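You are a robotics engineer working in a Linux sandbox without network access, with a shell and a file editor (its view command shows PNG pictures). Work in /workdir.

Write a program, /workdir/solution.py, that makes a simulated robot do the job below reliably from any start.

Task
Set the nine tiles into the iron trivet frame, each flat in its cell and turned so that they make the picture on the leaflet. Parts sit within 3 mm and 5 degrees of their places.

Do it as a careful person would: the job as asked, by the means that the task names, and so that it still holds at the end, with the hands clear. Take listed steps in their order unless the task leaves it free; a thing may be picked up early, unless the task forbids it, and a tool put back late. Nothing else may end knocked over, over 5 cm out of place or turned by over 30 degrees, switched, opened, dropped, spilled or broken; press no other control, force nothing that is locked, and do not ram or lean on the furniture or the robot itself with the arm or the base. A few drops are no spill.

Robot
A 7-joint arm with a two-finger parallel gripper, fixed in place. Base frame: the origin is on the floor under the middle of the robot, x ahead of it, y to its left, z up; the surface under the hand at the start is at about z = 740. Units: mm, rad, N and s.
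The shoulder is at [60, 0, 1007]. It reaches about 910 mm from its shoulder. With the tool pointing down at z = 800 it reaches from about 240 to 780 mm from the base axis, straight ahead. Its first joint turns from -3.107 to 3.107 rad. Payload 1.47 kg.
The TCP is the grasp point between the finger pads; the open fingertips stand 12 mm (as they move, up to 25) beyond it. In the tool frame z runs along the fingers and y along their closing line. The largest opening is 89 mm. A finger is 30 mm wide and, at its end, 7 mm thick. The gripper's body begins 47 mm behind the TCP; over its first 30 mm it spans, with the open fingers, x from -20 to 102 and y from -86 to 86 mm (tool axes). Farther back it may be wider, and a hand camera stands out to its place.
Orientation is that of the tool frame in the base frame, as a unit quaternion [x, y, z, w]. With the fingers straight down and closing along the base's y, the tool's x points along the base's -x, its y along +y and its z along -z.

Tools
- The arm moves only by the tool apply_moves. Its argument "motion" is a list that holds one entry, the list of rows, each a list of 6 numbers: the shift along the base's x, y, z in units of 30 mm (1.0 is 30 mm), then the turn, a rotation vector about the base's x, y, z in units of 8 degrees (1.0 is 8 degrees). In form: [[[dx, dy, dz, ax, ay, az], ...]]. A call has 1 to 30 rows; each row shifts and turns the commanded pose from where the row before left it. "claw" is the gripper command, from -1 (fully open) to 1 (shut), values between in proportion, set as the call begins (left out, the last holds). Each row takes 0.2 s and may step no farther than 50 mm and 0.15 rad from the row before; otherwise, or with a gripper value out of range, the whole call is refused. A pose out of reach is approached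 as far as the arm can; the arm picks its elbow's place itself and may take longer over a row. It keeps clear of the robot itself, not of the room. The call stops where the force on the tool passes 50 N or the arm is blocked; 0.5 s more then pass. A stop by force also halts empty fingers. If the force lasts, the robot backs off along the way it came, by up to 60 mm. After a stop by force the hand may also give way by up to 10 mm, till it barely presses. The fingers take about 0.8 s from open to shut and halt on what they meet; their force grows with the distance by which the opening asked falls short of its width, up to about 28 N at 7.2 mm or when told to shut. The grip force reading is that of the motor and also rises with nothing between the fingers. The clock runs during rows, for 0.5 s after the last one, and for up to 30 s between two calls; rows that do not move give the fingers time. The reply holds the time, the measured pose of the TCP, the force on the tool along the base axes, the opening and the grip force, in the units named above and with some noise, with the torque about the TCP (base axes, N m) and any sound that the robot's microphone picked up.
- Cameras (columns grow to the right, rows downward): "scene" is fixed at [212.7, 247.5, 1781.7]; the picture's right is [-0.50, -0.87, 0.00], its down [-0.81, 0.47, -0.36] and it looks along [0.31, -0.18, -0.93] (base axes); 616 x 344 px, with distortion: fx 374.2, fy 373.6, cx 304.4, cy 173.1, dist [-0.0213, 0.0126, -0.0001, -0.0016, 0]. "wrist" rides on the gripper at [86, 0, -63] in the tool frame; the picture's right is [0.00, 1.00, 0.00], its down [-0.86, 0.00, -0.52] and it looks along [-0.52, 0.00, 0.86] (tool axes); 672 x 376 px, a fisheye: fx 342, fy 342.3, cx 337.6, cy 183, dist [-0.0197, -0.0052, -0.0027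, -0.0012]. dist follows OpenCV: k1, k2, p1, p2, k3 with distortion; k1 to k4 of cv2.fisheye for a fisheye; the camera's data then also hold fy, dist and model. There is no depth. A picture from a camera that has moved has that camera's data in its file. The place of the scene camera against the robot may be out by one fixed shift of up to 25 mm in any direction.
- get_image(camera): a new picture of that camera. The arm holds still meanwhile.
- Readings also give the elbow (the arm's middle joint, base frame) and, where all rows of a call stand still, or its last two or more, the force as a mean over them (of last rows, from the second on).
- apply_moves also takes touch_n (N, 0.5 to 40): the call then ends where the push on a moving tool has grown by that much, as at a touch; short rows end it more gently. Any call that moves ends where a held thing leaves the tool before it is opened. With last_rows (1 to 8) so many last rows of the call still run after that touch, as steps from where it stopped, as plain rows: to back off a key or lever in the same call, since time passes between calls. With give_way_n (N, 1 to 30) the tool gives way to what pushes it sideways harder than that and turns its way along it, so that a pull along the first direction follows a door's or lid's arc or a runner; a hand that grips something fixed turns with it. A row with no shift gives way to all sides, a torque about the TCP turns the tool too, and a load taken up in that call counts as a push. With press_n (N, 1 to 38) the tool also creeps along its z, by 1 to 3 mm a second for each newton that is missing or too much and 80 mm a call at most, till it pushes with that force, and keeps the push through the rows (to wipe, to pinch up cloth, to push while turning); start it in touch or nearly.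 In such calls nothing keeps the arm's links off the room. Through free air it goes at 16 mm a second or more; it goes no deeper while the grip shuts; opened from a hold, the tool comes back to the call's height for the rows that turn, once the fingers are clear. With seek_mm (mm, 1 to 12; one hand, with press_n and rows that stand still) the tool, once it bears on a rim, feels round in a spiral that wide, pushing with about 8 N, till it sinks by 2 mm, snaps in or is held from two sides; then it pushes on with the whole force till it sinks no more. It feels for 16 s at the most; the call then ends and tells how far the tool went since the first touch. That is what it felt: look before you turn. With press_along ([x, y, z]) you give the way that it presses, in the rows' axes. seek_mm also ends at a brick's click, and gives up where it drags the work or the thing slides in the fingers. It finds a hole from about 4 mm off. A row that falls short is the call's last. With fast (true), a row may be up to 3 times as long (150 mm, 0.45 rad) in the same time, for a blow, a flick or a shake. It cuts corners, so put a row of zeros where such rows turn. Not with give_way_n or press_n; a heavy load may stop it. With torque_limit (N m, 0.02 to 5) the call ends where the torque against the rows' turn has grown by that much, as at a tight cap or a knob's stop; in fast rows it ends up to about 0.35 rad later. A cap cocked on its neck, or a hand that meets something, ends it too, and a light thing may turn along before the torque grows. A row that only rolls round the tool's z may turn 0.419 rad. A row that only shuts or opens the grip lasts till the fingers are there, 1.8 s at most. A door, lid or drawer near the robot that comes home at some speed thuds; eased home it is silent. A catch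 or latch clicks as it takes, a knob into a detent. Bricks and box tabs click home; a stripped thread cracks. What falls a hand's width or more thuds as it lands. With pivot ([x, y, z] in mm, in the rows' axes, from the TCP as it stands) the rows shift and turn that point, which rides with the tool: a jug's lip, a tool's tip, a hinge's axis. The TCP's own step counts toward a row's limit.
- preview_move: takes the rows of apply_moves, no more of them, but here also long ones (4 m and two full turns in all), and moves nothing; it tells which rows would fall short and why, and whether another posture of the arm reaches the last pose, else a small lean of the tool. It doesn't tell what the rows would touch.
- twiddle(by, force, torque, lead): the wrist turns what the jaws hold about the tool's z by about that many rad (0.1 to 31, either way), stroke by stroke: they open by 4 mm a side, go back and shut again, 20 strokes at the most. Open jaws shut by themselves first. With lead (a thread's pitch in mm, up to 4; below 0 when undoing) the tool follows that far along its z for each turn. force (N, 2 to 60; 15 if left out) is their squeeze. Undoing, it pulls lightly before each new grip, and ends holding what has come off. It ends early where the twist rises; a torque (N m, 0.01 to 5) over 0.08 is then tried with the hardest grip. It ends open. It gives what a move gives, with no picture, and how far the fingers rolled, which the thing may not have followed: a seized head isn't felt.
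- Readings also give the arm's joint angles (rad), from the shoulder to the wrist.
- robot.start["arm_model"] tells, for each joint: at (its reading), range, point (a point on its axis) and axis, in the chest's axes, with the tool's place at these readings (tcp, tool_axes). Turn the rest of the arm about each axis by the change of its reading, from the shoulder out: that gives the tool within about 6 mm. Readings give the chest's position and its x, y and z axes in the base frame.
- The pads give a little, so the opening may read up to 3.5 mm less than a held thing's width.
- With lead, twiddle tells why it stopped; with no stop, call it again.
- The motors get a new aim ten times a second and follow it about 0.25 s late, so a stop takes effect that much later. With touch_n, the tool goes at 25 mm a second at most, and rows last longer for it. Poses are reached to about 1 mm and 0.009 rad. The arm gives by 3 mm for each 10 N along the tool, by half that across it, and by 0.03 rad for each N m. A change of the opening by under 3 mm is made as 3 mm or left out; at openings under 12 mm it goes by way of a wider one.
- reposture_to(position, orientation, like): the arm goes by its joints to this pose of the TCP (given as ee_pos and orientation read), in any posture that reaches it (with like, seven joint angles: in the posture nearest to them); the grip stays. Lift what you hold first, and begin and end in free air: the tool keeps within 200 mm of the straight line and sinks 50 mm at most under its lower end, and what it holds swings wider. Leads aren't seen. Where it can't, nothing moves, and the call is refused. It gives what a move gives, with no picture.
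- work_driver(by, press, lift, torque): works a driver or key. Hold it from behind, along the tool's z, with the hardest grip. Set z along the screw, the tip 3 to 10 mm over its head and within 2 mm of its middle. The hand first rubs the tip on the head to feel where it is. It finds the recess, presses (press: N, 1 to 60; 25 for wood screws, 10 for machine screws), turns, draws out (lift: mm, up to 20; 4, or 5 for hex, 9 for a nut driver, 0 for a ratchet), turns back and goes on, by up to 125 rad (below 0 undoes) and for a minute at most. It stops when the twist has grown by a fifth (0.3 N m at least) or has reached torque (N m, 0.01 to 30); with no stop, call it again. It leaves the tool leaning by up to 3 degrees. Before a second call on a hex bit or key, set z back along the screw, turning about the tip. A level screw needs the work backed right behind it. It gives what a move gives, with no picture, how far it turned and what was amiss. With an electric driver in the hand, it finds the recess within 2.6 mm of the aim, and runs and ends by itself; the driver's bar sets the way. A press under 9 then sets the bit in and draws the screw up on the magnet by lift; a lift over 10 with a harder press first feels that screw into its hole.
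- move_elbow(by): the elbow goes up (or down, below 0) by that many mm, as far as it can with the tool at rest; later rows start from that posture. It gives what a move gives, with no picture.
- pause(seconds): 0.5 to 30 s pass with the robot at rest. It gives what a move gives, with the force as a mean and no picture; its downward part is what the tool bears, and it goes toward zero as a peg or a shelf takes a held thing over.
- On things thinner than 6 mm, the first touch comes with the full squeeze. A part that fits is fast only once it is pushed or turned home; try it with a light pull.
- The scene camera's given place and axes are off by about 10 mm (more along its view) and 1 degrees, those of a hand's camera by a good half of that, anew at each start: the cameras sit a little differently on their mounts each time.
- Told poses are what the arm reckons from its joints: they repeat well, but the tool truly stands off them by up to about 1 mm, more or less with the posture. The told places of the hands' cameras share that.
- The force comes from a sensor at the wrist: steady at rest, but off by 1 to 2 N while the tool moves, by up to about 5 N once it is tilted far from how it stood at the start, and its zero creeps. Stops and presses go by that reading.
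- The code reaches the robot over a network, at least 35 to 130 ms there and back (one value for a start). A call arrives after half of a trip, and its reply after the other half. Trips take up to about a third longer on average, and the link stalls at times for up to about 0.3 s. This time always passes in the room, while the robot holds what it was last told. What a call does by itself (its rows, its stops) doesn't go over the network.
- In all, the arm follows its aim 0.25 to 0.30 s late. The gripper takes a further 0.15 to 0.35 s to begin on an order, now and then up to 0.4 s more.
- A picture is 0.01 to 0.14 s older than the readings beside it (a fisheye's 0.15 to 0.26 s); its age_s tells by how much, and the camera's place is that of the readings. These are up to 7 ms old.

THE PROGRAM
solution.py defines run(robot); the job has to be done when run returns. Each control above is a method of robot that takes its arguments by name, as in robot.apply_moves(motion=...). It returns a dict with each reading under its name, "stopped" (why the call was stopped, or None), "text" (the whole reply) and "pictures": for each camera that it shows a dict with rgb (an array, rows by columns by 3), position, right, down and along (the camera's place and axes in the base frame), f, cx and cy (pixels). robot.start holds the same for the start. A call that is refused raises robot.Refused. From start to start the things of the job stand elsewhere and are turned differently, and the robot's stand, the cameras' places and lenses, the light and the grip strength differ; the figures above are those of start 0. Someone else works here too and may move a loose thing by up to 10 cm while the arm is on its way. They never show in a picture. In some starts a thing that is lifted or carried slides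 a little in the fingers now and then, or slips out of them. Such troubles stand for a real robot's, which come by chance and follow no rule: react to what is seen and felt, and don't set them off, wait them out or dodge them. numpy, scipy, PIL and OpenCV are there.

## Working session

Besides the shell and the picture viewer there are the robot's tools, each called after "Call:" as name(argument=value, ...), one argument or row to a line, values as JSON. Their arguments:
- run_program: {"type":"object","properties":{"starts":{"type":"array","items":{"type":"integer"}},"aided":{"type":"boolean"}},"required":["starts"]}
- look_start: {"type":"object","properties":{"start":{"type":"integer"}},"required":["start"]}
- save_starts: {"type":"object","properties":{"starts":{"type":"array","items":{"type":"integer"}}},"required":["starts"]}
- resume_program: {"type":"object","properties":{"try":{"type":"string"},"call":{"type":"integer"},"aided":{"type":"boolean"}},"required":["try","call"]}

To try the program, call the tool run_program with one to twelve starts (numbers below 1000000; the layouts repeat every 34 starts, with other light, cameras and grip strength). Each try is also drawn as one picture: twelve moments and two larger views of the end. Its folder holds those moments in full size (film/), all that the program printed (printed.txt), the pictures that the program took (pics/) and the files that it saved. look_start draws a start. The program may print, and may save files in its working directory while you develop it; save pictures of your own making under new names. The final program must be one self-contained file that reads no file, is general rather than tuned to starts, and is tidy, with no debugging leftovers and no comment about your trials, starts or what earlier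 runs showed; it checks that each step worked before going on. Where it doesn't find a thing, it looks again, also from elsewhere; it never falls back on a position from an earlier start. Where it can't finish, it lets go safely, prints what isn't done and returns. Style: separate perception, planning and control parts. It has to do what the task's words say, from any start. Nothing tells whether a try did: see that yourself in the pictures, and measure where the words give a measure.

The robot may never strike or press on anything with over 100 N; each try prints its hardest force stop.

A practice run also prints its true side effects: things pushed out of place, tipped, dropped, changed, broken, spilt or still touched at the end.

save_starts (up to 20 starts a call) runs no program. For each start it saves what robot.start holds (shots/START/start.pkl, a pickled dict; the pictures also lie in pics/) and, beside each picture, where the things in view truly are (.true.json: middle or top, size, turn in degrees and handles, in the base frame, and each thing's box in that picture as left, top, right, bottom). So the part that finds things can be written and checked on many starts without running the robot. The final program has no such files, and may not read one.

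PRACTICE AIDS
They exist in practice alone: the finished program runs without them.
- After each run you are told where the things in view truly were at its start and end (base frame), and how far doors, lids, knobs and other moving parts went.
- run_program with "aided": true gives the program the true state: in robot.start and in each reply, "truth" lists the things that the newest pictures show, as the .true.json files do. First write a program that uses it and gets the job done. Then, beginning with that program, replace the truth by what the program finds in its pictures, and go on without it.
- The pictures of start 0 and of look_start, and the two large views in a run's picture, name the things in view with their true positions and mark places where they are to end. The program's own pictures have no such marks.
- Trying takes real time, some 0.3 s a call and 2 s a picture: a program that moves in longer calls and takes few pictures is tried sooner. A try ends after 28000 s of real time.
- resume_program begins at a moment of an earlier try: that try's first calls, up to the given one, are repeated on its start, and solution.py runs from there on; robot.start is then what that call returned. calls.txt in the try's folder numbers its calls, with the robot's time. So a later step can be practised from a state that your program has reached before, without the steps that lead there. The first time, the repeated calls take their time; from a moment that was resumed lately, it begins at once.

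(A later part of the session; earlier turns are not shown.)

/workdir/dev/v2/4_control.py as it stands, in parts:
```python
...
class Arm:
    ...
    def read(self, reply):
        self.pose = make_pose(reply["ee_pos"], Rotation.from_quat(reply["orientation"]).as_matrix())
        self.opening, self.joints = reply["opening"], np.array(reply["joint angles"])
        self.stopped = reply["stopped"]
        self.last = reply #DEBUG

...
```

```bash
cd /workdir && cat parts/4_control.py && cat parts/5_job.py
```

```text
# =============================================================================
# Control
# =============================================================================

ROW_MM = 30.0
ROW_RAD = np.radians(8.0)
MOST_ROWS = 30
SETTLING_ROWS = 3
TOUCH_N = 3.0
PRESS_N = 5.0


class Trouble(Exception):
    """A step did not work out; the job takes stock and goes on."""


class Arm:
    """The robot's controls in terms of poses. `aim` is the pose that was last commanded."""

    def __init__(self, robot):
        self.robot = robot
        self.read(robot.start)
        self.aim = self.pose

    def read(self, reply):
        self.pose = make_pose(reply["ee_pos"], Rotation.from_quat(reply["orientation"]).as_matrix())
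        self.opening, self.joints = reply["opening"], np.array(reply["joint angles"])
        self.stopped = reply["stopped"]
        self.last = reply #DEBUG

    def call(self, control, **arguments):
        try:
            self.read(control(**arguments))
        except self.robot.Refused as refusal:
            raise Trouble(f"a move was refused: {refusal}") from refusal

    def holds_tile(self):
        return abs(self.opening - 2 * TILE_HALF) < 4.5

    def picture(self):
        return self.robot.get_image(camera="wrist")["pictures"]["wrist"]

    def send(self, poses, opening=None, **options):
        """Step through these poses, as far as the arm gets before it is stopped."""
        floor = min(TABLE_Z - (6.0 if options else 0.0), lowest_point(self.aim, self.opening) - 0.1)
        if min(lowest_point(pose, self.opening) for pose in poses) < floor:
            raise Trouble("a move would have run into the table")
        if opening is not None:
            options["claw"] = float(np.clip(1 - 2 * opening / FULL_OPENING, -1, 1))
        for first in range(0, len(poses), MOST_ROWS):
            part = poses[first:first + MOST_ROWS]
            rows = [np.r_[(b[:3, 3] - a[:3, 3]) / ROW_MM, turn_vector(b[:3, :3] @ a[:3, :3].T) / ROW_RAD].tolist()
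                    for a, b in zip([self.aim] + part, part)]
            self.call(self.robot.apply_moves, motion=[rows], **options)
            print('   move', len(rows), options, 'to', brief(part[-1]), 'err', (self.pose[:3, 3] - part[-1][:3, 3]).round(1), np.degrees(turn_vector(self.pose[:3, :3] @ part[-1][:3, :3].T)).round(1), 'q', self.joints.round(2), 'o', self.opening, 'F', self.last['ft_force'], 't', self.last['t'], self.stopped or '', file=LOG) #DEBUG
            self.track(part[-1])
            if self.stopped:
                return

    def track(self, wanted):
        """Keep the aim in step with the robot's own, which moves when a call presses or ends early."""
        off, turned = mismatch(self.pose, wanted)
        if not self.stopped and off < 2.5 and turned < 0.02:
            self.aim = shifted(wanted, 0.25 * (self.pose[:3, 3] - wanted[:3, 3]))
        elif spacing(self.pose, wanted) < 2 and turned < 0.02:
            self.aim = at_height(wanted, self.pose[2, 3])
        else:
            self.aim = self.pose
        if off > 15 or turned > 0.1:
            self.stopped = self.stopped or "the arm fell short"

    def move(self, poses, opening=None, settle=False):
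        """Go through free air; with `settle` the arm is at rest for a picture afterward."""
        self.send(poses + poses[-1:] * (SETTLING_ROWS if settle else 0), opening)
        if self.stopped:
            raise Trouble(self.stopped)

    def rise(self, distance, settle=False):
        self.move(blend(self.aim, shifted(self.aim, [0, 0, distance]), 12), settle=settle)

    def feel_down(self, goal, before, beyond):
        """Go over the goal and down till a touch, slowly from `before` above it to `beyond` below it.

        Returns how far above the goal the tool has come to rest.
        """
        above, slow = at_height(goal, self.aim[2, 3]), shifted(goal, [0, 0, before])
        self.send(blend(self.aim, above, 5, 0.04) + blend(above, slow, 10)
                  + blend(slow, shifted(goal, [0, 0, -beyond]), 1.0), touch_n=TOUCH_N)
        return self.pose[2, 3] - goal[2, 3]

    def rub(self, poses):
        """Step through these poses while pressing down lightly."""
        self.send([self.aim] * 2 + poses + poses[-1:] * 2, press_n=PRESS_N, press_along=[0, 0, -1])

    def set_fingers(self, opening):
        self.send([self.aim] * 2, opening)

    def reposture(self, pose):
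        """Go by the joints to a pose high above the table, and end with the elbow upright."""
        self.call(self.robot.reposture_to, position=pose[:3, 3].tolist(), like=solve_arm(pose).tolist(),
                  orientation=Rotation.from_matrix(pose[:3, :3]).as_quat().tolist())
        print('   reposture', brief(self.pose), self.joints, self.stopped, file=LOG) #DEBUG
        self.track(pose)


# =============================================================================
# The job
# =============================================================================

MOST_STEPS = 90
MOST_SURVEYS = 12


class GiveUp(Exception):
    """The job can't be finished."""


class Job:
    """`held` is the tile in the hand, in the tool's axes; `lost_at` is where the tool was at the last setback."""

    def __init__(self, arm):
        self.arm = arm
        self.mount = np.eye(4)
        self.scene = None
        self.held = None
        self.lost_at = None
        self.frame_in_doubt = True
        self.surveys = 0
        self.shots = [] #DEBUG

    def work(self):
        for _ in range(MOST_STEPS):
            try:
                if self.lost_at is not None:
                    self.recover()
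                elif self.frame_in_doubt:
                    self.survey()
                elif self.scene.empty_cells():
                    self.step()
                elif self.check_all():
                    return
            except Trouble as trouble:
                print("Setback:", trouble)
                print("TROUBLE", trouble, file=LOG) #DEBUG
                self.lost_at = self.arm.aim
        raise GiveUp("too many steps went wrong")

    def step(self):
        """Bring one tile nearer to its place."""
        if abs(self.arm.joints[2]) > 1.1:
            self.go_aloft(survey_poses(0)[3])
        move = plan_move(self.scene)
        if move is None:
            self.survey()
            return
        print('PLAN', move.tile.kind, brief(move.tile.pose), 'hold', brief(move.hold), move.cell, 'cost %.1f' % move.cost, '' if move.slide_to is None else 'SLIDE ' + brief(move.slide_to), file=LOG) #DEBUG
        try:
            if move.slide_to is not None:
                self.slide(move)
            else:
                self.carry(move)
        finally:
            self.scene.tried.append(move.tool_on(move.tile))

    # ---- Getting about and looking ------------------------------------------

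    def travel(self, goal, opening=None, settle=True):
        path = plan_path(self.scene, self.arm.aim, goal, opening or self.arm.opening, self.held is not None)
        if path is None:
            raise Trouble("there is no clear way")
        self.arm.move(path, opening, settle)

    def go_aloft(self, pose):
        """Leave the table for a pose above everything on it, and set the elbow upright."""
        start = self.arm.aim
        if self.scene is None:
            self.arm.send(blend(start, at_height(start, max(start[2, 3], SURVEY_Z)), 35), FULL_OPENING)
        else:
            self.travel(pose, FULL_OPENING, settle=False)
        self.arm.reposture(pose)

    def look(self):
        picture = self.arm.picture()
        self.shots.append(dict(pic=dict(picture), read={k: v for k, v in self.arm.last.items() if k not in ('pictures', 'arm_model')}, mount=self.mount)) #DEBUG
        print('  picture', len(self.shots) - 1, file=LOG) #DEBUG
        return View(picture, self.arm.pose, self.arm.opening, self.mount)

    def look_round(self, middle, half):
        """Take a picture, and note and return the loose tiles in a square round that point."""
        tiles = find_tiles(self.look(), middle, half, self.scene.frame, self.scene.leaflet, free=True)
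        print('  seen', [(tile.kind, brief(tile.pose), round(tile.score, 2)) for tile in tiles], file=LOG) #DEBUG
        tiles = [steadied(tile) for tile in tiles]
        self.scene.note(tiles)
        return [tile for tile in tiles if tile in self.scene.loose]

    def survey(self):
        """Find the frame, the leaflet and the loose tiles from high above."""
        if self.surveys == MOST_SURVEYS:
            raise GiveUp("what is needed can't be found or reached")
        poses, views = survey_poses(self.surveys), []
        self.surveys += 1
        self.go_aloft(poses[0])
        for pose in poses:
            self.arm.move(blend(self.arm.aim, pose, 40), settle=True)
            views.append(self.look())
        frame = find_frame(views)
        if frame is None:
            raise Trouble("the frame isn't in sight")
        if self.frame_in_doubt or spacing(frame, self.scene.frame) > 8:
            self.calibrate(views, frame)
        for view in views:
            view.set_mount(self.mount)
        scene = self.scene
        leaflet = find_leaflet(views, scene.frame)
        scene.leaflet = scene.leaflet if leaflet is None else leaflet
        scene.views, scene.loose = views, []
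        scene.note(distinct([tile for view in views
                             for tile in find_tiles(view, [*MAP_MIDDLE, LYING_Z], 600, scene.frame, scene.leaflet)]))
        print('SURVEY frame', brief(scene.frame), 'leaflet', brief(scene.leaflet), len(scene.loose), [(tile.kind, brief(tile.pose), round(tile.score, 2)) for tile in scene.loose], file=LOG) #DEBUG

    def calibrate(self, views, frame):
        """Learn from the frame's outline how the camera sits on the hand and just where the frame stands."""
        self.frame_in_doubt = True
        filled = self.scene.filled if self.scene else set()
        mount, frame, _ = fit_mount(views, frame, filled, self.mount, (20, 10, 6))
        leaflet = find_leaflet(views, frame)
        if leaflet is None:
            raise Trouble("the leaflet isn't in sight")
        self.scene = Scene(frame, leaflet, views, filled, tried=self.scene.tried if self.scene else [])
        close_views = []
        for pose in frame_viewpoints(self.scene, [(1, 120), (1, 60), (0, 100), (-1, 60), (-1, 120)]):
            self.travel(pose)
            close_views.append(self.look())
        if len(close_views) < 3:
            raise Trouble("the frame is out of reach")
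        mount, frame, share = fit_mount(close_views, frame, filled, mount, (20, 10, 5, 3))
        if share < 0.6:
            raise Trouble("the views of the frame don't agree")
        self.mount, self.scene.frame, self.frame_in_doubt = mount, frame, False

    # ---- Moving a tile ------------------------------------------------------

    def approach(self, move):
        """Go over the tile of a move and return it as it shows; against glare, look from a little aside too."""
        tile = move.tile
        above = lifted(move.tool_on(tile), tile.pose)
        aside = viewpoints(self.scene, [shifted(above, -55 * above[:3, 0] * [1, 1, 0] + [0, 0, 20])])
        for pose in itertools.chain([above], aside):
            self.travel(pose, OPEN_WIDTH)
            sightings = [seen for seen in self.look_round(tile.pose[:3, 3], 70)
                         if seen.lies_like(tile.kind, tile.pose, 25, 0.6)]
            if sightings and sightings[0].score > CLEAR_SCORE:
                break
        if not sightings:
            self.scene.loose = [other for other in self.scene.loose if other is not tile]
            raise Trouble(f"a {tile.kind} tile isn't where it was")
        sightings[0].pose = sightings[0].pose_like(tile.pose)
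        return sightings[0]

    def carry(self, move):
        """Take a tile by its edges to its cell or aside, unless it lies so that another plan is better."""
        arm, tile = self.arm, self.approach(move)
        if grip_cost(self.scene, tile, move.hold) > move.cost + 3:
            return
        tool = move.tool_on(tile)
        above = lifted(tool, tile.pose)
        if np.any(np.greater(mismatch(arm.aim, above), (6, 0.1))):
            self.travel(above, settle=False)
        if arm.feel_down(tool, GRIP_DEPTH + 1, 0) > 2.5:
            raise Trouble("the fingers met something on the way to a tile")
        arm.set_fingers(0)
        self.scene.loose.remove(tile)
        if not arm.holds_tile():
            raise Trouble("the fingers missed the tile")
        self.held = Tile(tile.kind, invert(move.hold))
        arm.rise(above[2, 3] - arm.aim[2, 3])
        self.check_hold()
        if move.cell is None:
            self.lay_down()
        else:
            self.seat(move.cell, move.quarters)

    def check_hold(self):
        if not self.arm.holds_tile():
            raise Trouble("the tile has slipped out")

    def carry_over(self, place, settle=True):
        self.travel(lifted(place @ invert(self.held.pose), place), settle=settle)
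        self.check_hold()

    def measure_held(self):
        """Measure how the tile lies in the hand; returns the view, or None if it can't be made out."""
        view = self.look()
        tile = find_held_tile(view, self.held.kind, self.arm.pose @ self.held.pose)
        if tile is None:
            return None
        self.held = Tile(tile.kind, invert(self.arm.pose) @ tile.pose)
        return view

    def look_at_held(self):
        """Measure the held tile, if need be in other light; returns the view from the present pose."""
        view, start = self.measure_held(), self.arm.aim
        if view is not None:
            return view
        self.travel(drawn_back(start, 60) @ flat_pose(0, 0, 0, np.copysign(0.6, -self.arm.joints[6])))
        if self.measure_held() is None:
            raise Trouble("the tile in the hand can't be made out")
        self.travel(start)
        return self.look()

    def seat(self, cell, quarters):
        """Carry the held tile over its cell, line it up by sight, lower it and let go."""
        arm, scene = self.arm, self.scene
        turned = flat_pose(0, 0, 0, quarters * QUARTER)
        seat = levelled(seat_pose(scene.frame, cell)) @ turned
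        for _ in range(4):
            self.carry_over(seat)
            view = self.look_at_held()
            in_sight = [Tile(self.held.kind, arm.pose @ self.held.pose)] + seated_tiles(scene.frame, scene.filled)
            frame = fit_frame(view, scene.frame, in_sight)
            if frame is None:
                self.frame_in_doubt = True
                raise Trouble("the frame isn't where it was")
            seat = levelled(seat_pose(frame, cell)) @ turned
            goal = seat @ invert(self.held.pose)
            if spacing(goal, arm.pose) > 6 or mismatch(goal, arm.pose)[1] > 0.07:
                continue
            height = arm.feel_down(goal, GRIP_DEPTH + 3.5, 2)
            print('  down at %.1f' % height, file=LOG) #DEBUG
            if height < GRIP_DEPTH + 3.5 or not arm.holds_tile():
                self.let_go()
                self.check_cell(cell)
                return
            arm.rise(20)
        raise Trouble("the tile can't be lined up with its cell")

    def lay_down(self):
        """Set the held tile on a bare part of the table."""
        self.measure_held()
        kind, grip = self.held.kind, invert(self.held.pose)
        place = plan_lay_down(self.scene, grip, self.arm.aim)
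        if place is None:
            raise GiveUp("there is no bare place for a tile")
        self.carry_over(place, settle=False)
        self.arm.feel_down(place @ grip, 12, 4)
        self.check_hold()
        self.let_go()
        self.scene.note([Tile(kind, place)])

    def let_go(self):
        self.arm.set_fingers(OPEN_WIDTH)
        self.held = None
        self.arm.rise(45, settle=True)

    def slide(self, move):
        """Press on a tile's face and slide it along the table, or home if it rests on the walls of its cell."""
        arm, tile = self.arm, self.approach(move)
        if move.cell is not None:
            self.check_cells([move.cell])
            if move.cell in self.scene.filled:
                return
        start = move.tool_on(tile)
        self.travel(lifted(start, tile.pose), settle=False)
        arm.set_fingers(SLIDE_WIDTH)
        height = arm.feel_down(start, 8, 6)
        print('  face at %.1f' % height, file=LOG) #DEBUG
        self.scene.forget(tile.pose)
        if not -5 < height < 10:
            raise Trouble("the fingertips didn't meet the tile's face")
        end = at_height(move.slide_to @ move.hold, arm.aim[2, 3])
        circle = [shifted(end, [*(1.5 * way), 0]) for way in compass(8)]
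        arm.rub(blend(arm.aim, end, 4) if move.cell is None else blend(arm.aim, end, 1.5, 0.03) + circle + [end])
        arm.rise(20)
        self.let_go()
        if move.cell is None:
            self.scene.note([Tile(tile.kind, move.slide_to)])
        else:
            self.check_cell(move.cell)
            self.frame_in_doubt = move.cell not in self.scene.filled

    # ---- Checking and recovering --------------------------------------------

    def check_cells(self, cells):
        """Look at these cells from the present pose; returns those in which no tile could be made out."""
        scene, view = self.scene, self.look()
        frame = fit_frame(view, scene.frame, seated_tiles(scene.frame, scene.filled | set(cells)))
        if frame is None:
            return set(cells)
        unseen = set()
        for cell in cells:
            seat = seat_pose(frame, cell)
            tile = fit_tile(view, kind_for(cell), seat, True, (3.0, 2.0, 1.0, 0.4))
            print('  CHECK', cell, '%.2f' % tile.score, brief(invert(seat) @ tile.pose), is_seated(tile, seat), file=LOG) #DEBUG
            if tile.score < SURE_SCORE:
                unseen.add(cell)
            elif is_seated(tile, seat):
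                scene.filled.add(cell)
                scene.forget(seat)
            else:
                scene.filled.discard(cell)
                scene.note([Tile(tile.kind, scene.frame @ invert(frame) @ tile.pose, tile.score)])
        return unseen

    def check_cell(self, cell):
        """See whether a tile that was just let go lies in its cell, if need be from higher up too."""
        if not self.check_cells([cell]):
            return
        for pose in viewpoints(self.scene, [shifted(self.arm.aim, [0, 0, 60])]):
            self.travel(pose, FULL_OPENING)
        if self.check_cells([cell]):
            raise Trouble("a tile doesn't show in its cell")

    def check_all(self):
        """Look over the finished picture; each tile has to be seen to lie right."""
        doubtful = set(CELLS)
        for pose in frame_viewpoints(self.scene, [(1, 105), (-1, 105), (0, 105), (1, 70), (-1, 70)]):
            self.travel(pose, FULL_OPENING)
            doubtful = self.check_cells(sorted(doubtful)) | (doubtful - self.scene.filled)
            if not doubtful:
                return True
        self.scene.filled -= doubtful
        return False

    def recover(self):
        """Come clear of the work, lay down what is still held, and look for what is lost, near by and then all over."""
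        arm, place, self.lost_at = self.arm, self.lost_at, None
        if self.held is None or not arm.holds_tile():
            self.held = None
            arm.set_fingers(OPEN_WIDTH)
        clear = shifted(arm.aim, [0, 0, max(0, CLEAR_Z + 15 - lowest_point(arm.aim, arm.opening))])
        arm.send(blend(arm.aim, clear, 12) + blend(clear, drawn_back(clear, 20), 20))
        if self.held is not None:
            self.lay_down()
        if self.frame_in_doubt:
            return
        for pose in search_viewpoints(self.scene, place):
            self.travel(pose, FULL_OPENING)
            self.look_round([*place[:2, 3], LYING_Z], 170)
            if not self.scene.lacks_tiles():
                return
        self.survey()

    def finish(self):
        """Set down what is held on whatever lies below, take the hand clear and tell what is left to do."""
        arm = self.arm
        try:
            if self.held is not None and arm.holds_tile():
                arm.feel_down(shifted(arm.aim, [0, 0, LYING_Z - (arm.aim @ self.held.pose)[2, 3]]), 30, 0)
                self.let_go()
            self.held = None
            if self.scene is not None:
                arm.rise(max(0, CLEAR_Z - lowest_point(arm.aim, arm.opening)))
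                self.travel(survey_poses(0)[3], FULL_OPENING, settle=False)
        except Trouble as trouble:
            print("The hand could not go all the way back:", trouble)
        empty = self.scene.empty_cells() if self.scene else CELLS
        if empty:
            print("Not done:", ", ".join(f"{kind_for(cell)} tile in cell {cell}" for cell in empty))
        else:
            print("All nine tiles lie in their cells.")


def run(robot):
    job = Job(Arm(robot))
    try:
        job.work()
    except GiveUp as reason:
        print("Giving up:", reason)
    except Exception: traceback.print_exc(file=LOG); print('CRASH', traceback.format_exc()[-600:]) #DEBUG
    job.finish()
    pickle.dump(job.shots, open('log.pkl', 'wb')) #DEBUG
```

```bash
cd /workdir && cp -r parts dev/v3 && cat dev/load.py dev/t15.py dev/t22.py dev/lg.sh dev/drop_test.py; ls runs | tail -30
```

```text
import pickle,glob,sys,time
src=''.join(open(f).read() for f in sorted(glob.glob('/workdir/parts/[0-9]_*.py')))
LOG=sys.stdout
exec(compile(src,'parts','exec'))
np.set_printoptions(precision=2,suppress=True,linewidth=170)
def mkview(e,mount=np.eye(4)):
    r=e['read']
    return View(e['pic'],make_pose(r['ee_pos'],Rotation.from_quat(r['orientation']).as_matrix()),r['opening'],mount)
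def log(run): return pickle.load(open(f'/workdir/runs/{run}/log.pkl','rb'))
exec(open('/workdir/dev/load.py').read())
for run in ['008_start0']+[f'009_start{s}' for s in range(1,7)]:
    L=log(run); print('==',run)
    V=[mkview(e) for e in L[:6]]
    fr=find_frame(V); m,fr,_=fit_mount(V,fr,set(),np.eye(4),(20,10,6))
    n=next(i for i,e in enumerate(L) if not np.allclose(e['mount'],np.eye(4)))
    C=[mkview(e) for e in L[6:n]]
    m,fr,sh=fit_mount(C,fr,set(),m,(20,10,5,3)); print(sh,'diff',mismatch(m,L[n]['mount']))
    filled=set()
    if run!='009_start2':
        for i,e in enumerate(L[n:60]):
            v=mkview(e,m)
            if over_frame(v.tool[:3,3],fr) and v.tool[2,3]<830 and abs(v.opening-50)<3:
                cell=tuple(np.round(transform(invert(fr),v.tool[:3,3])[:2]/55).astype(int).tolist())
                print(i+n,cell,transform(invert(fr),v.pose[:3,3]).round(0),end='')
                r=fit_frame(v,fr,seated_tiles(fr,filled)+[Tile('leaf',v.tool@invert(grip_pose(0,0)))])
                if r is None: print('NONE')
                filled.add(cell)
exec(open('/workdir/dev/load.py').read())
run=sys.argv[1]; idx=[int(i) for i in sys.argv[2].split(',')]; reach=float(sys.argv[3]); filled=eval(sys.argv[4])
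L=log(run); good=L[12]['mount']; frame=flat_pose(*eval(sys.argv[5]))
ims=[]
for i in idx:
    v=mkview(L[i],good); o=trace_outline(v,frame,reach,seated_tiles(frame,filled))
    im=cv2.resize(v.rgb[...,::-1].astype(np.uint8),None,fx=1,fy=1)
    for p in v.project(transform(v.pose,o.rays*100)): cv2.circle(im,tuple(np.round(p).astype(int)),1,(0,0,255),-1)
    cv2.putText(im,str(i),(5,20),0,.7,(0,255,255),2); ims.append(im)
while len(ims)%2: ims.append(ims[0]*0)
cv2.imwrite('dev/a.png',np.vstack([np.hstack(ims[i:i+2]) for i in range(0,len(ims),2)]))
#!/bin/bash
# lg.sh run pattern before after
grep -n "" runs/$1/log.txt | sed "s/stopped in row \([0-9]*\): the force on the tool changed.*/TOUCH row \1/; s/; the commanded pose is now.*//; s/{'claw': \(-\?[0-9]\.[0-9]\{1,2\}\)[0-9]*}/claw \1/" | grep -m${5:-1} -B$3 -A$4 -- "$2" | cut -c1-${W:-210}
_seat = Job.seat
_state = dict(rng=None, n=0, last=None)
def _dropping_seat(self, cell, quarters):
    if _state['rng'] is None:
        _state['rng'] = np.random.default_rng(int(abs(self.mount[0, 3]) * 1e4))
    rng = _state['rng']
    if _state['n'] < 7 and _state['last'] != cell and rng.random() < 0.8:
        _state['n'] += 1; _state['last'] = cell
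        seat = levelled(seat_pose(self.scene.frame, cell)) @ flat_pose(0, 0, 0, quarters * QUARTER)
        if rng.random() < 0.5:
            a = rng.uniform(0, 7); r = rng.uniform(3, 14)
            place = seat @ flat_pose(r * np.cos(a), r * np.sin(a), 0, rng.uniform(-.2, .2))
        else:
            place = shifted(seat @ flat_pose(0, 0, 0, rng.uniform(-.6, .6)), [*(self.scene.frame[:2, 3] - seat[:2, 3] + rng.uniform(-100, [70, 100])), 0])
        if strain(self.scene, lifted(place @ invert(self.held.pose), place)) < 3:
            self.carry_over(place, settle=False)
            print('TESTDROP', cell, brief(invert(self.scene.frame) @ place), file=LOG)
            self.arm.set_fingers(OPEN_WIDTH)
            raise Trouble("test drop")
    _seat(self, cell, quarters)
Job.seat = _dropping_seat
011_start50
011_start51
011_start53
011_start54
011_start55
011_start56
011_start58
011_start59
012_start27
012_start28
012_start29
012_start31
012_start32
012_start33
013_start11
013_start15
013_start21
013_start25
014_start47
014_start49
014_start53
014_start55
014_start58
014_start59
015_start34
015_start35
015_start38
015_start39
015_start40
015_start46
```

```bash
cd /workdir && grep -n "PLAN\|TROUBLE\|CHECK\|mount\|face at\|TESTDROP\|down at" runs/015_start39/log.txt | cut -c1-220 | head -90
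```

```text
16:mount [-4.96 10.59 18.21] [0.1  0.06 0.24] frame [546.2   5.  763.1] [ 0.    0.01 -0.35] [(76, 75), (0, 0), (103, 110), (167, 168), (84, 84), (17, 17)] [0.71 1.92]
28:mount [-7.04 -0.23 13.81] [-0.28  0.31  0.41] frame [553.7   1.6 763. ] [-0.01  0.04  0.06] [(127, 126), (86, 80), (121, 119), (83, 81), (122, 121)] [0.18 0.59]
31:PLAN sunflower [422.6 175.3 751. ] 45.2 0.0 hold [ 0.   0.  14.2] 0.0 0.0 (0, 0) cost 0.9 
43:TROUBLE stopped in row 10: the held thing left the tool; the commanded pose is now the measured one
49:PLAN sunflower [534.1  32.5 773.9] 82.1 0.0 hold [ 0.   0.  14.2] -90.0 0.0 (0, 0) cost 1.8 
57:TESTDROP (0, 0) [-24.7  40.1   6. ] 115.2 0.0
59:TROUBLE test drop
65:PLAN sunflower [530.2  41.8 773.9] 24.3 0.0 hold [ 0.   0.  14.2] 0.0 0.0 (0, 0) cost 1.8 
81:  down at 1.3
86:  CHECK (0, 0) 0.96 [-0.2  0.6 -0.3] -0.1 0.3 True
87:PLAN petal [362.   35.7 751. ] -140.0 0.0 hold [ 0.   0.  14.2] 180.0 0.0 (-1, 0) cost 0.6 
99:TESTDROP (-1, 0) [-96.1 -69.8   6. ] -148.6 0.0
101:TROUBLE test drop
110:PLAN petal [439.6 -74.7 762.7] -173.9 31.3 hold [ 1.2  0.  17.3] 0.0 15.0 None cost 9.7 
124:PLAN petal [ 519. -265.  751.] -30.4 0.0 hold [ 0.   0.  14.2] 0.0 0.0 (0, -1) cost 0.9 
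132:TESTDROP (0, -1) [  3.8 -53.9   6. ] -99.6 0.0
134:TROUBLE test drop
140:PLAN petal [557.4 -51.9 773.7] -100.0 0.0 hold [ 0.   0.  14.2] 0.0 0.0 (0, -1) cost 1.8 
152:  down at 0.9
157:  CHECK (0, -1) 0.99 [-0.1  0.3 -0.1] -0.0 0.2 True
158:PLAN petal [319.7 256.7 751. ] 12.5 0.0 hold [ 0.   0.  14.2] 0.0 0.0 (0, 1) cost 1.3 
170:  down at 1.7
175:  CHECK (0, 1) 0.98 [ 0.1  0.4 -0.1] -0.2 0.1 True
176:PLAN petal [572.8 398.4 751. ] -174.3 0.0 hold [ 0.   0.  14.2] 180.0 0.0 (-1, 0) cost 1.4 
184:TROUBLE stopped in row 16: the held thing left the tool; the commanded pose is now the measured one
190:PLAN petal [601.5  28.9 776.9] 154.6 7.2 hold [ 0.   0.  14.2] 180.0 0.0 (-1, 0) cost 2.4 
202:  down at 1.4
207:  CHECK (-1, 0) 0.97 [ 0.4 -0.5 -0.3] -0.5 0.8 True
208:PLAN petal [ 691.7 -317.7  751. ] -107.4 0.0 hold [ 0.   0.  14.2] 0.0 0.0 (1, 0) cost 1.4 
216:TESTDROP (1, 0) [54.  -5.7  6. ] 4.3 0.0
218:TROUBLE test drop
224:PLAN petal [608.3  -1.2 771. ] 1.7 6.0 hold [ 0.   0.  25.1] -1.8 0.0 (1, 0) cost -1.8 SLIDE [608.7   1.6 769. ] -0.0 0.0
230:  CHECK (1, 0) 0.99 [ 0.3 -2.9  2.6] 1.7 5.8 False
234:  face at 0.1
241:  CHECK (1, 0) 0.99 [ 0.9 -0.3 -0. ] 0.1 0.1 True
242:PLAN leaf [587.9 169.4 751. ] -125.4 0.0 hold [ 0.   0.  14.2] 90.0 0.0 (1, 1) cost 2.7 
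250:TROUBLE stopped in row 1: the held thing left the tool; the commanded pose is now the measured one
256:PLAN leaf [587.7 168.6 751. ] -126.7 0.0 hold [ 0.   0.  14.2] -90.0 0.0 (1, 1) cost 2.7 
269:  down at 4.6
274:  CHECK (1, 1) 0.99 [-0.5  0.5 -0.4] -0.2 0.2 True
275:PLAN leaf [ 470.4 -179.6  751. ] 22.6 0.0 hold [ 0.   0.  14.2] -90.0 0.0 (-1, -1) cost 2.9 
283:TESTDROP (-1, -1) [-61.8 -45.1   6. ] -177.6 0.0
285:TROUBLE test drop
291:PLAN leaf [495.1 -47.3 776.8] 177.3 7.4 hold [ 0.   0.  25.1] 176.5 0.0 (-1, -1) cost 0.7 SLIDE [498.6 -53.3 769.1] 180.0 0.0
297:  CHECK (-1, -1) 0.18 [ 26.3  -2.6 -34.3] -16.0 4.1 False
301:  face at 0.9
308:  CHECK (-1, -1) 0.97 [ 0.  -3.1  2.8] 2.2 6.0 False
324:mount [-4.78  0.89 15.06] [-0.45  0.15  0.36] frame [550.9   1.9 763. ] [-0.   -0.    0.16] [(68, 56), (49, 47), (31, 30), (99, 121), (43, 39), (0, 0)] [0.21 2.36]
336:mount [ -6.02 -14.73   5.  ] [-2.71  0.36  0.39] frame [554.3   3.3 763. ] [ 0.05 -0.07 -0.9 ] [(111, 128), (83, 89), (116, 125), (76, 87), (74, 111)] [1.32 3.98]
337:TROUBLE the views of the frame don't agree
355:mount [-6.08  1.32 13.44] [-0.02  0.29  0.34] frame [553.4   2.4 763. ] [0.   0.   0.49] [(42, 41), (24, 21), (112, 89), (167, 128), (114, 102), (166, 147)] [0.17 0.46]
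367:mount [ -7.02 -15.56   5.38] [-2.8   0.47  0.71] frame [554.1   3.4 763. ] [ 0.   -0.11 -0.75] [(117, 128), (83, 94), (124, 135), (75, 87), (76, 107)] [1.51 4.12]
368:TROUBLE the views of the frame don't agree
386:mount [-0.45  8.04 18.76] [-0.23 -0.15  0.49] frame [546.7   3.6 763.1] [ 0.01 -0.   -1.25] [(64, 43), (7, 11), (110, 90), (165, 153), (58, 60), (8, 2)] [0.71 2.57]
398:mount [ -6.17 -16.17   5.64] [-3.31  0.59  0.56] frame [553.7   1.6 763. ] [ 0.08 -0.01 -0.75] [(116, 133), (71, 66), (111, 124), (80, 80), (77, 105)] [0.71 2.37]
401:PLAN leaf [487.7 -53.9 769. ] -177.8 0.0 hold [ 0.   0.  25.1] 170.7 0.0 (-1, -1) cost 2.5 SLIDE [497.2 -52.  768.9] 178.5 0.0
410:  face at -2.3
420:TROUBLE a tile doesn't show in its cell
426:PLAN leaf [505.7 -56.9 772.4] -180.0 3.2 hold [ 0.   0.  25.1] 172.7 0.0 (-1, -1) cost 1.6 SLIDE [497.2 -52.  768.9] 178.5 0.0
435:  face at -5.0
445:TROUBLE a tile doesn't show in its cell
451:PLAN leaf [505.4 -56.3 772.5] -179.9 3.3 hold [ 0.   0.  25.1] 142.7 0.0 (-1, -1) cost 1.4 SLIDE [497.2 -52.  768.9] 178.5 0.0
457:  CHECK (-1, -1) 0.24 [-4.1  2.4 -0.5] 15.4 12.2 False
461:  face at -5.2
462:TROUBLE the fingertips didn't meet the tile's face
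468:PLAN leaf [502.8 -59.4 773.1] -179.9 3.1 hold [ 0.   0.  25.1] -157.7 0.0 (-1, -1) cost 1.4 SLIDE [497.2 -52.  768.9] 178.5 0.0
477:  face at -4.4
487:TROUBLE a tile doesn't show in its cell
493:PLAN leaf [608.8  44.8 771.2] 179.4 0.0 hold [ 0.   0.  20.7] 90.0 0.0 (1, -1) cost 10.6 
500:TROUBLE a leaf tile isn't where it was
506:PLAN petal [510.7  -0.5 771.8] 179.5 3.3 hold [ 0.   0.  20.7] 180.0 0.0 None cost 17.8 
510:PLAN leaf [517.2 -49.1 772.2] 0.3 3.7 hold [ 0.   0.  20.7] 90.0 0.0 (1, -1) cost 12.6 
517:TROUBLE a leaf tile isn't where it was
523:PLAN leaf [500.  -45.8 769.2] -179.9 3.2 hold [ 0.   0.  25.1] 174.0 0.0 (-1, -1) cost 0.1 SLIDE [497.2 -52.  768.9] 178.5 0.0
532:  face at -4.6
542:TROUBLE a tile doesn't show in its cell
548:PLAN leaf [505.1 -56.5 772. ] 179.9 3.0 hold [ 0.   0.  25.1] 112.8 0.0 (-1, -1) cost 1.3 SLIDE [497.2 -52.  768.9] 178.5 0.0
557:  face at -5.0
558:TROUBLE the fingertips didn't meet the tile's face
564:PLAN leaf [499.1 -61.6 772.7] -180.0 3.1 hold [ 0.   0.  25.1] 172.0 0.0 (-1, -1) cost 1.6 SLIDE [497.2 -52.  768.9] 178.5 0.0
573:  face at -4.2
583:TROUBLE a tile doesn't show in its cell
589:PLAN leaf [505.2 -56.5 772.1] -179.9 3.3 hold [ 0.   0.  25.1] -127.4 0.0 (-1, -1) cost 1.4 SLIDE [497.2 -52.  768.9] 178.5 0.0
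601:  face at -2.0
611:TROUBLE a tile doesn't show in its cell
617:PLAN leaf [ 630.4 -199.9  760.3] 176.9 2.8 hold [ 0.   1.2 17.3] 90.0 15.0 None cost 10.7 
624:TROUBLE the fingers missed the tile
630:PLAN petal [502.2  -9.1 775.4] 179.4 3.1 hold [ 0.   0.  18.7] 180.0 0.0 None cost 11.2 
634:PLAN leaf [510.8 -55.7 772.5] -179.8 3.1 hold [ 0.   0.  25.1] -157.3 0.0 (-1, -1) cost 3.9 SLIDE [497.2 -52.  768.9] 178.5 0.0
643:  face at -4.9
```

```bash
cd /workdir && cat > dev/t23.py <<'E'
import glob,re,sys
for f in sorted(glob.glob('runs/'+sys.argv[1]+'/log.txt')):
    L=open(f).read().split('\n'); bad=False
    for i,l in enumerate(L):
        if l.startswith('mount') and i>40: bad=True
        if l.startswith('PLAN') and 'SLIDE' in l and 'None cost' not in l and not (bad and ('t39' in f or 't34' in f)):
            j=i+1
            while j<len(L) and not L[j].startswith('PLAN'): j+=1
            B=L[i:j]
            print(f.split('/')[1],i,l[5:].split('hold')[0],l.split('SLIDE')[1], 'holdyaw',l.split('hold')[1].split(']')[1].split()[0])
            for b in B:
                if 'CHECK' in b or 'face at' in b or 'TROUBLE' in b: print('      ',b[:110])
                if 'press_n' in b: print('         rub',re.sub(r'\{.*?\}','',re.sub(r'q \[.*?\]','',b))[:170])
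E
python dev/t23.py '01[2-5]*'
```

```text
012_start27 124 petal [595.   50.4 771.3] -177.5 6.3   [601.1  50.6 769. ] -179.9 0.0 holdyaw -177.1
         CHECK (-1, 0) 0.98 [6.1 0.3 2.7] 2.3 6.3 False
         face at 1.9
         rub    move 18  to [601.1  50.6 798.7] 3.0 0.0 err [ 1.4 -0.1 -4.5] [ 0.1 -0.1 -0.2]  o 19.9 F [0.7, 1.2, 4.7] t 180.2 
         CHECK (-1, 0) 0.99 [-0.3  0.3 -0.2] -0.1 0.1 True
012_start27 158 petal [656.3  -7.4 771.3] -90.6 5.7   [656.3  -4.3 769. ] -89.9 0.0 holdyaw 89.9
         CHECK (0, -1) 0.99 [2.8 0.3 2.4] -0.7 5.9 False
         face at 1.8
         rub    move 15  to [656.3  -4.3 798.4] 0.0 0.0 err [ 0.3 -1.3 -4. ] [ 0.  -0.1 -0. ]  o 19.9 F [0.0, -0.6, 5.1] t 220.4 
         CHECK (0, -1) 0.99 [ 0.1  0.7 -0.3] -0.0 0.3 True
012_start27 230 leaf [710.4  -3.9 768.2] -89.8 0.0   [711.3  -4.1 769. ] -89.9 0.0 holdyaw 89.5
         CHECK (1, -1) 0.99 [-0.5 -0.2 -0.1] 0.0 0.2 True
012_start28 97 petal [550.6 101.1 769.2] 179.6 0.0   [550.2 101.7 769. ] 179.7 0.0 holdyaw -168.0
         CHECK (-1, 0) 0.99 [-0.6  0.6 -0. ] -0.1 0.1 True
012_start28 186 petal [604.7 155.8 768.5] 90.8 0.0   [605.5 156.4 769. ] 89.7 0.0 holdyaw -74.8
         CHECK (0, 1) 0.98 [-0.3  0.5 -0.4] 1.0 0.3 True
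012_start28 222 petal [661.8 103.3 771.8] -8.2 6.3   [660.2 101.2 769. ] -0.3 0.0 holdyaw 18.0
         CHECK (1, 0) 0.98 [1.9 2.  3.5] -7.7 6.4 False
         face at 1.6
         rub    move 18  to [660.2 101.2 799.5] 17.7 0.0 err [ 1.4  0.3 -5.6] [ 0.1 -0.1  0. ]  o 20.1 F [-0.9, 0.0, 4.8] t 285.2 
         CHECK (1, 0) 0.99 [-0.  -0.1 -0.4] -0.6 0.1 True
012_start29 176 petal [759.8  44.1 771.4] -3.1 6.0   [760.7  48.7 769. ] -0.8 0.0 holdyaw 6.7
         CHECK (1, 0) 0.98 [-0.9 -5.2  2.5] -2.4 6.1 False
         face at 2.7
         rub    move 17  to [760.7  48.7 799.4] 5.9 0.0 err [ 0.8 -0.4 -4.5] [ 0.  -0.1 -0.1]  o 19.9 F [-0.3, -0.1, 4.2] t 254.9 
         CHECK (1, 0) 0.99 [ 0.1  0.4 -0.2] 0.0 0.1 True
012_start29 297 leaf [758.4  -8.5 774.3] -80.8 14.6   [759.9  -6.3 769. ] -90.8 0.0 holdyaw 80.1
         CHECK (1, -1) 0.99 [ 2.8 -1.7  6. ] 10.2 12.8 False
         face at 3.3
         rub    move 19  to [759.9  -6.3 803.5] -10.7 0.0 err [ 1.7 -0.6 -8.6] [ 0.2 -0.2 -0. ]  o 19.9 F [1.3, 0.1, 4.3] t 399.9 
         CHECK (1, -1) 0.99 [0.1 0.7 0.4] 0.2 0.2 True
012_start31 223 leaf [651.  -11.7 772. ] -178.0 6.7   [651.1  -4.9 769. ] -179.6 0.0 holdyaw 176.8
         CHECK (-1, -1) 0.99 [-0.4  7.2  2.9] 1.5 6.3 False
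         face at 1.9
         rub    move 18  to [651.1  -4.9 798.8] -2.7 0.0 err [ 1.  -0.9 -4.3] [-0.  -0.1  0.2]  o 20.0 F [-1.5, -0.1, 4.4] t 298.1 
         CHECK (-1, -1) 0.99 [-0.6  0.4  0. ] 0.2 0.2 True
012_start32 182 leaf [593.7  -6.9 771.5] -177.5 6.2   [601.5  -7.6 769. ] -179.1 0.0 holdyaw 176.7
         CHECK (-1, -1) 0.20 [ 7.8  1.  -4.8] 3.6 16.0 False
         face at 2.0
         rub    move 19  to [601.5  -7.6 798.7] -2.3 0.0 err [ 0.9 -0.1 -4.4] [-0.1 -0.1 -0.2]  o 19.9 F [0.3, -0.4, 4.0] t 249.4 
         CHECK (-1, -1) 0.99 [-0.4  0.6 -0.1] 0.1 0.1 True
012_start32 216 leaf [719.5  -4.4 773.5] -92.0 0.0   [711.5  -5.8 769. ] -89.1 0.0 holdyaw 91.6
         CHECK (1, -1) 0.99 [-2.2  8.   5.1] -2.9 0.2 False
         face at 0.2
         rub    move 19  to [711.5  -5.8 799.4] 2.5 0.0 err [ 1.1  0.2 -1.3] [-0.1 -0.5 -0.1]  o 19.9 F [-0.3, -0.1, 4.7] t 290.0 
         CHECK (1, -1) 0.99 [-0.2  2.1  2.7] 1.9 6.2 False
012_start32 264 leaf [711.2  -9.9 769. ] -86.6 0.0   [711.5  -5.8 769. ] -89.1 0.0 holdyaw 85.7
         CHECK (1, -1) 0.98 [-0.2  1.4  2.5] 1.9 5.9 False
         face at 1.7
         rub    move 15  to [711.5  -5.8 798.3] -3.4 0.0 err [ 1.  -1.6 -4.2] [ 0.  0. -0.]  o 19.9 F [-0.5, -1.1, 4.7] t 358.5 
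         CHECK (1, -1) 0.99 [-0.8  0.   0. ] 0.3 0.5 True
012_start33 50 sunflower [ 594.8 -100.   771.2] 3.0 6.6   [604.1 -99.3 769. ] 0.1 0.0 holdyaw -13.6
         CHECK (0, 0) 0.16 [-34.2   5.2 -58.3] 12.7 19.4 False
         face at 2.0
         rub    move 20  to [604.1 -99.3 799.3] -13.5 0.0 err [ 1.5 -0.1 -4.9] [ 0.1 -0.1  0.2]  o 20.0 F [0.6, -0.3, 3.1] t 96.3 
         CHECK (0, 0) 0.99 [-0.5 -0.5 -0.1] -0.0 0.2 True
012_start33 84 petal [ 610.5 -150.7  773.5] -90.6 0.0   [ 604.2 -154.3  769. ] -89.9 0.0 holdyaw 75.3
         CHECK (0, -1) 0.99 [-3.5  6.3  5.2] -0.7 0.1 False
         face at 0.1
         rub    move 18  to [ 604.2 -154.3  799.4] -14.6 0.0 err [ 0.9 -1.5 -5.2] [-0.1 -0.1  0.1]  o 20.0 F [-0.8, -0.8, 3.7] t 135.1 
         CHECK (0, -1) 0.99 [0.3 0.3 0.1] -0.1 0.1 True
012_start33 201 petal [659.1 -99.2 769.3] 1.2 0.0   [659.1 -99.2 769. ] 0.1 0.0 holdyaw -10.7
         CHECK (1, 0) 0.99 [ 0.2  0.1 -0.2] 1.0 0.2 True
012_start33 227 leaf [550.3 -41.5 774.2] 101.3 13.1   [549.  -44.4 769. ] 90.1 0.0 holdyaw -106.1
         CHECK (-1, 1) 0.99 [ 3.1 -1.5  5.8] 11.1 13.2 False
         face at 2.9
         rub    move 20  to [549.  -44.4 803.1] -16.0 0.0 err [ 1.1  0.3 -8.8] [-0.  -0.2  0.3]  o 20.0 F [1.1, 0.3, 3.4] t 322.8 
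         CHECK (-1, 1) 0.99 [ 0.4 -0.1  0. ] -0.2 0.2 True
013_start11 247 leaf [706.7 103.6 770.9] -0.3 5.8   [705.1 103.4 769. ] 0.4 0.0 holdyaw 9.4
         CHECK (1, 1) 0.98 [1.7 0.3 2.4] -1.0 5.6 False
         face at 1.8
         rub    move 16  to [705.1 103.4 798.8] 9.8 0.0 err [ 0.6  0.3 -4.2] [ 0.4 -0.1 -0.2]  o 20.0 F [-0.9, -0.1, 5.3] t 356.1 
         CHECK (1, 1) 0.99 [ 4.3 -0.7 -0.3] -0.3 0.4 False
013_start11 295 leaf [707.6 104.5 769. ] 0.5 0.0   [709.  106.5 769. ] 0.5 0.0 holdyaw -21.4
         CHECK (1, 1) 0.97 [-0.  -0.6 -0.1] -0.1 0.4 True
015_start34 157 petal [551.8 -60.8 773.6] -88.7 0.0   [554.4 -56.1 769. ] -90.0 0.0 holdyaw 81.7
         CHECK (0, -1) 0.99 [ 5.  -2.9  4.9] 1.3 0.2 False
         face at 0.2
         rub    move 17  to [554.4 -56.1 799. ] -8.3 0.0 err [-0.2 -0.7 -5.1] [-0.1  0.1  0.3]  o 20.1 F [-2.3, -0.4, 4.8] t 232.4 
         CHECK (0, -1) 0.99 [ 0.3  0.6 -0.3] -0.1 0.4 True
015_start34 243 leaf [500.2 -64.5 771.3] -176.5 6.5   [499.4 -56.2 769. ] -180.0 0.0 holdyaw 168.1
         CHECK (-1, -1) 0.99 [-1.   9.1  3.1] 3.6 6.4 False
         face at 2.3
         rub    move 19  to [499.4 -56.2 799.1] -11.8 0.0 err [ 1.4  0.5 -5.5] [0.  0.  0.3]  o 19.5 F [0.6, 0.6, 3.5] t 343.4 
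         CHECK (-1, -1) 0.99 [-0.7  0.6  0.2] -0.0 0.2 True
015_start34 306 leaf [600.2 -55.2 774.1] -89.7 14.4   [609.4 -56.1 769. ] -90.0 0.0 holdyaw 83.9
         CHECK (1, -1) 0.37 [  3.5 -38.3 -76.9] -13.2 37.8 False
         face at 4.2
         rub    move 20  to [609.4 -56.1 804.1] -6.1 0.0 err [ 1.6  0.2 -6.7] [0.  0.1 0.2]  o 20.1 F [-0.5, 0.4, 5.5] t 431.0 
         CHECK (1, -1) 0.99 [ 0.1 -2.9  2.4] 0.1 5.9 False
015_start35 80 petal [493.9 -99.2 770.8] 179.2 7.0   [498.5 -98.9 769. ] 179.7 0.0 holdyaw 167.9
         CHECK (-1, 0) 0.98 [ 4.2 -0.2  2.6] -0.3 6.5 False
         face at 1.9
         rub    move 16  to [498.5 -98.9 798.7] -12.4 0.0 err [ 1.4  0.3 -4.7] [ 0.1 -0.1  0. ]  o 19.6 F [0.6, 1.3, 3.9] t 124.4 
         CHECK (-1, 0) 0.99 [-0.   0.7 -0.2] 0.0 0.1 True
015_start35 185 petal [608.4 -99.1 769.1] -0.4 0.0   [608.5 -99.5 769. ] -0.3 0.0 holdyaw -9.8
         CHECK (1, 0) 0.99 [-0.4  0.2 -0.2] 0.1 0.1 True
015_start35 212 leaf [603.8 -40.8 773.8] 1.3 0.0   [608.8 -44.5 769. ] -0.3 0.0 holdyaw -5.6
         CHECK (1, 1) 0.02 [-10.7  -0.5 -17.2] 6.0 66.0 False
         face at -0.0
         rub    move 17  to [608.8 -44.5 799.1] -5.9 0.0 err [ 1.9 -0.5 -5. ] [-0.  -0.2  0. ]  o 19.6 F [0.1, -0.9, 4.2] t 282.0 
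         CHECK (1, 1) 0.99 [ 0.1 -0.2 -0.2] 0.1 0.3 True
015_start38 109 petal [636.9   0.3 772.3] 180.0 7.8   [649.4   1.7 769.1] 179.7 0.0 holdyaw -179.9
         CHECK (-1, 0) 0.01 [ 39.9   1.8 -80. ] 2.1 19.6 False
         face at -0.1
         rub    move 22  to [649.4   1.7 797.8] -0.3 0.0 err [ 1.7  0.1 -5.3] [-0.  -0.1  0. ]  o 20.1 F [-0.7, -0.5, 4.8] t 161.8 
         CHECK (-1, 0) 0.99 [ 0.4 -0.5 -0.1] -0.1 0.2 True
015_start38 260 leaf [759.  -53.5 768.6] -90.5 0.0   [759.1 -53.9 769. ] -90.3 0.0 holdyaw -3.9
         CHECK (1, -1) 0.99 [-1.7  0.6 -0.7] -0.1 0.4 True
015_start39 223 petal [608.3  -1.2 771. ] 1.7 6.0   [608.7   1.6 769. ] -0.0 0.0 holdyaw -1.8
         CHECK (1, 0) 0.99 [ 0.3 -2.9  2.6] 1.7 5.8 False
         face at 0.1
         rub    move 15  to [608.7   1.6 796.9] -1.9 0.0 err [ 0.3 -0.2 -4.2] [ 0.2 -0.1 -0.6]  o 20.0 F [-1.5, 0.3, 4.6] t 327.8 
         CHECK (1, 0) 0.99 [ 0.9 -0.3 -0. ] 0.1 0.1 True
015_start39 290 leaf [495.1 -47.3 776.8] 177.3 7.4   [498.6 -53.3 769.1] 180.0 0.0 holdyaw 176.5
         CHECK (-1, -1) 0.18 [ 26.3  -2.6 -34.3] -16.0 4.1 False
         face at 0.9
         rub    move 18  to [498.6 -53.3 803.2] -3.5 0.0 err [ 1.3 -0.7 -6.5] [ 0.   0.1 -0.1]  o 20.0 F [-0.8, -0.5, 4.7] t 423.0 
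         CHECK (-1, -1) 0.97 [ 0.  -3.1  2.8] 2.2 6.0 False
       TROUBLE the views of the frame don't agree
       TROUBLE the views of the frame don't agree
015_start40 78 petal [ 650.4 -105.1  771. ] -91.9 6.2   [ 654.5 -105.9  769. ] -89.9 0.0 holdyaw 81.8
         CHECK (0, -1) 0.99 [-0.4 -3.8  2.8] -2.0 6.0 False
         face at 0.6
         rub    move 16  to [ 654.5 -105.9  797.6] -8.1 0.0 err [ 0.9  0.  -4.3] [-0.  -0.1 -0.3]  o 19.6 F [0.4, 0.4, 4.9] t 131.7 
         CHECK (0, -1) 0.99 [0.6 0.6 0.1] -0.1 0.1 True
015_start40 132 petal [599.6 -56.2 771.2] -176.6 6.0   [599.4 -51.  769. ] -179.9 0.0 holdyaw 170.6
         CHECK (-1, 0) 0.99 [-0.7  5.1  2.7] 3.4 6.3 False
         face at 1.1
         rub    move 17  to [599.4 -51.  798. ] -9.3 0.0 err [ 1.2  0.3 -4.7] [-0.1 -0.1  0.2]  o 20.1 F [0.1, 0.4, 4.6] t 191.3 
         CHECK (-1, 0) 0.99 [-0.2  0.2 -0.2] -0.2 0.7 True
015_start40 246 leaf [ 603.8 -105.9  774.1] 178.6 12.8   [ 599.5 -106.   769. ] -179.9 0.0 holdyaw 170.3
         CHECK (-1, -1) 0.95 [-4.7  0.2  5.6] -1.3 12.8 False
         face at 3.2
         rub    move 16  to [ 599.5 -106.   802.8] -9.6 0.0 err [ 1.7 -0.5 -5.4] [-0.4 -0.2 -0.1]  o 20.1 F [-1.7, -0.1, 6.2] t 339.5 
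         CHECK (-1, -1) 0.99 [-5.   0.1  3. ] 0.1 6.2 False
015_start40 294 leaf [ 596.8 -105.6  769. ] -180.0 0.0   [ 598.1 -104.4  769. ] 178.7 0.0 holdyaw 168.9
         face at -0.4
         rub    move 24  to [ 598.1 -104.4  798.6] -12.4 0.0 err [ 0.8 -0.8 -5.2] [ 0.1 -0.   0.1]  o 20.1 F [0.6, 0.4, 5.1] t 412.5 
       TROUBLE a tile doesn't show in its cell
015_start40 319 leaf [ 604.1 -107.6  771.2] -180.0 2.6   [ 598.1 -104.4  769. ] 178.7 0.0 holdyaw 138.8
         face at -4.2
         rub    move 21  to [ 598.1 -104.4  793.2] -42.5 0.0 err [ 1.2 -1.   0. ] [-0.  -0.1  0. ]  o 19.6 F [0.6, -0.2, 3.9] t 438.2 
         CHECK (-1, -1) 0.99 [-1.9  3.5  1.6] 0.6 3.0 False
015_start40 369 leaf [ 597.3 -105.1  769. ] -179.8 0.0   [ 599.3 -106.   769. ] -180.0 0.0 holdyaw -161.3
         CHECK (-1, -1) 0.99 [ 0.5 -1.   0.2] 0.1 0.4 True
015_start46 46 sunflower [599.5  -4.7 773.8] -3.4 0.0   [605.1  -1.3 769. ] -0.7 0.0 holdyaw 2.9
         CHECK (0, 0) 0.28 [-5.1 -1.  -8.6] -9.4 33.6 False
         face at -0.7
         rub    move 18  to [605.1  -1.3 798.5] 2.2 0.0 err [ 1.3 -0.4 -5. ] [ 0.  0. -0.]  o 20.0 F [-0.5, 0.5, 4.2] t 87.8 
         CHECK (0, 0) 0.99 [-0.4 -0.3 -0.2] -0.7 0.4 True
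015_start46 218 leaf [553.6 -55.7 775.1] 172.7 12.1   [549.5 -55.6 769. ] 179.3 0.0 holdyaw -179.2
         CHECK (-1, -1) 1.00 [-3.4 -0.2  6.7] -6.4 11.8 False
         face at 3.1
         rub    move 17  to [549.5 -55.6 803.8] 0.2 0.0 err [ 0.5 -0.2 -6.1] [ 0.1  0.  -0.3]  o 20.0 F [-0.6, -0.4, -0.8] t 310.2 stopped in row 9: the force on the tool passed its l
         CHECK (-1, -1) 0.99 [-0.5  0.4 -0.1] 0.4 1.0 True
015_start46 255 leaf [557.7  53.5 773.7] 90.7 13.7   [550.8  54.4 769. ] 89.3 0.0 holdyaw -84.5
         CHECK (-1, 1) 0.98 [ 0.1 -7.8  5.7] 1.3 13.9 False
         face at 3.8
         rub    move 18  to [550.8  54.4 803.7] 4.8 0.0 err [ 1.1 -0.4 -6.3] [-0.1 -0.2  0. ]  o 20.0 F [-1.7, 0.1, 4.9] t 350.4 
         CHECK (-1, 1) 0.99 [ 0.2 -3.2  2.5] 0.7 6.0 False
015_start46 303 leaf [552.1  56.  769. ] 89.4 0.0   [550.7  54.5 769. ] 89.3 0.0 holdyaw -112.9
         CHECK (-1, 1) 0.98 [ 0.4 -3.2  2.5] 0.7 5.7 False
         face at 1.5
         rub    move 15  to [550.7  54.5 798.2] -23.6 0.0 err [ 1.5  0.7 -0.3] [ 0.  -0.5 -0.1]  o 20.0 F [-1.3, -0.1, 4.2] t 420.0 
         CHECK (-1, 1) 0.99 [ 0.5 -1.5  2.4] 0.4 5.6 False
015_start46 351 leaf [550.   57.1 769. ] 89.7 0.0   [550.8  54.3 769. ] 89.3 0.0 holdyaw -83.0
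         CHECK (-1, 1) 0.99 [ 0.3 -1.7  2.6] 0.3 5.6 False
         face at 0.8
         rub    move 14  to [550.8  54.3 797.7] 6.3 0.0 err [-0.2 -0.6 -4. ] [-0.1  0.2 -0. ]  o 20.0 F [-3.2, -1.1, 3.9] t 492.2 
         CHECK (-1, 1) 0.99 [ 0.2 -0.7 -0.1] -0.1 0.2 True
```

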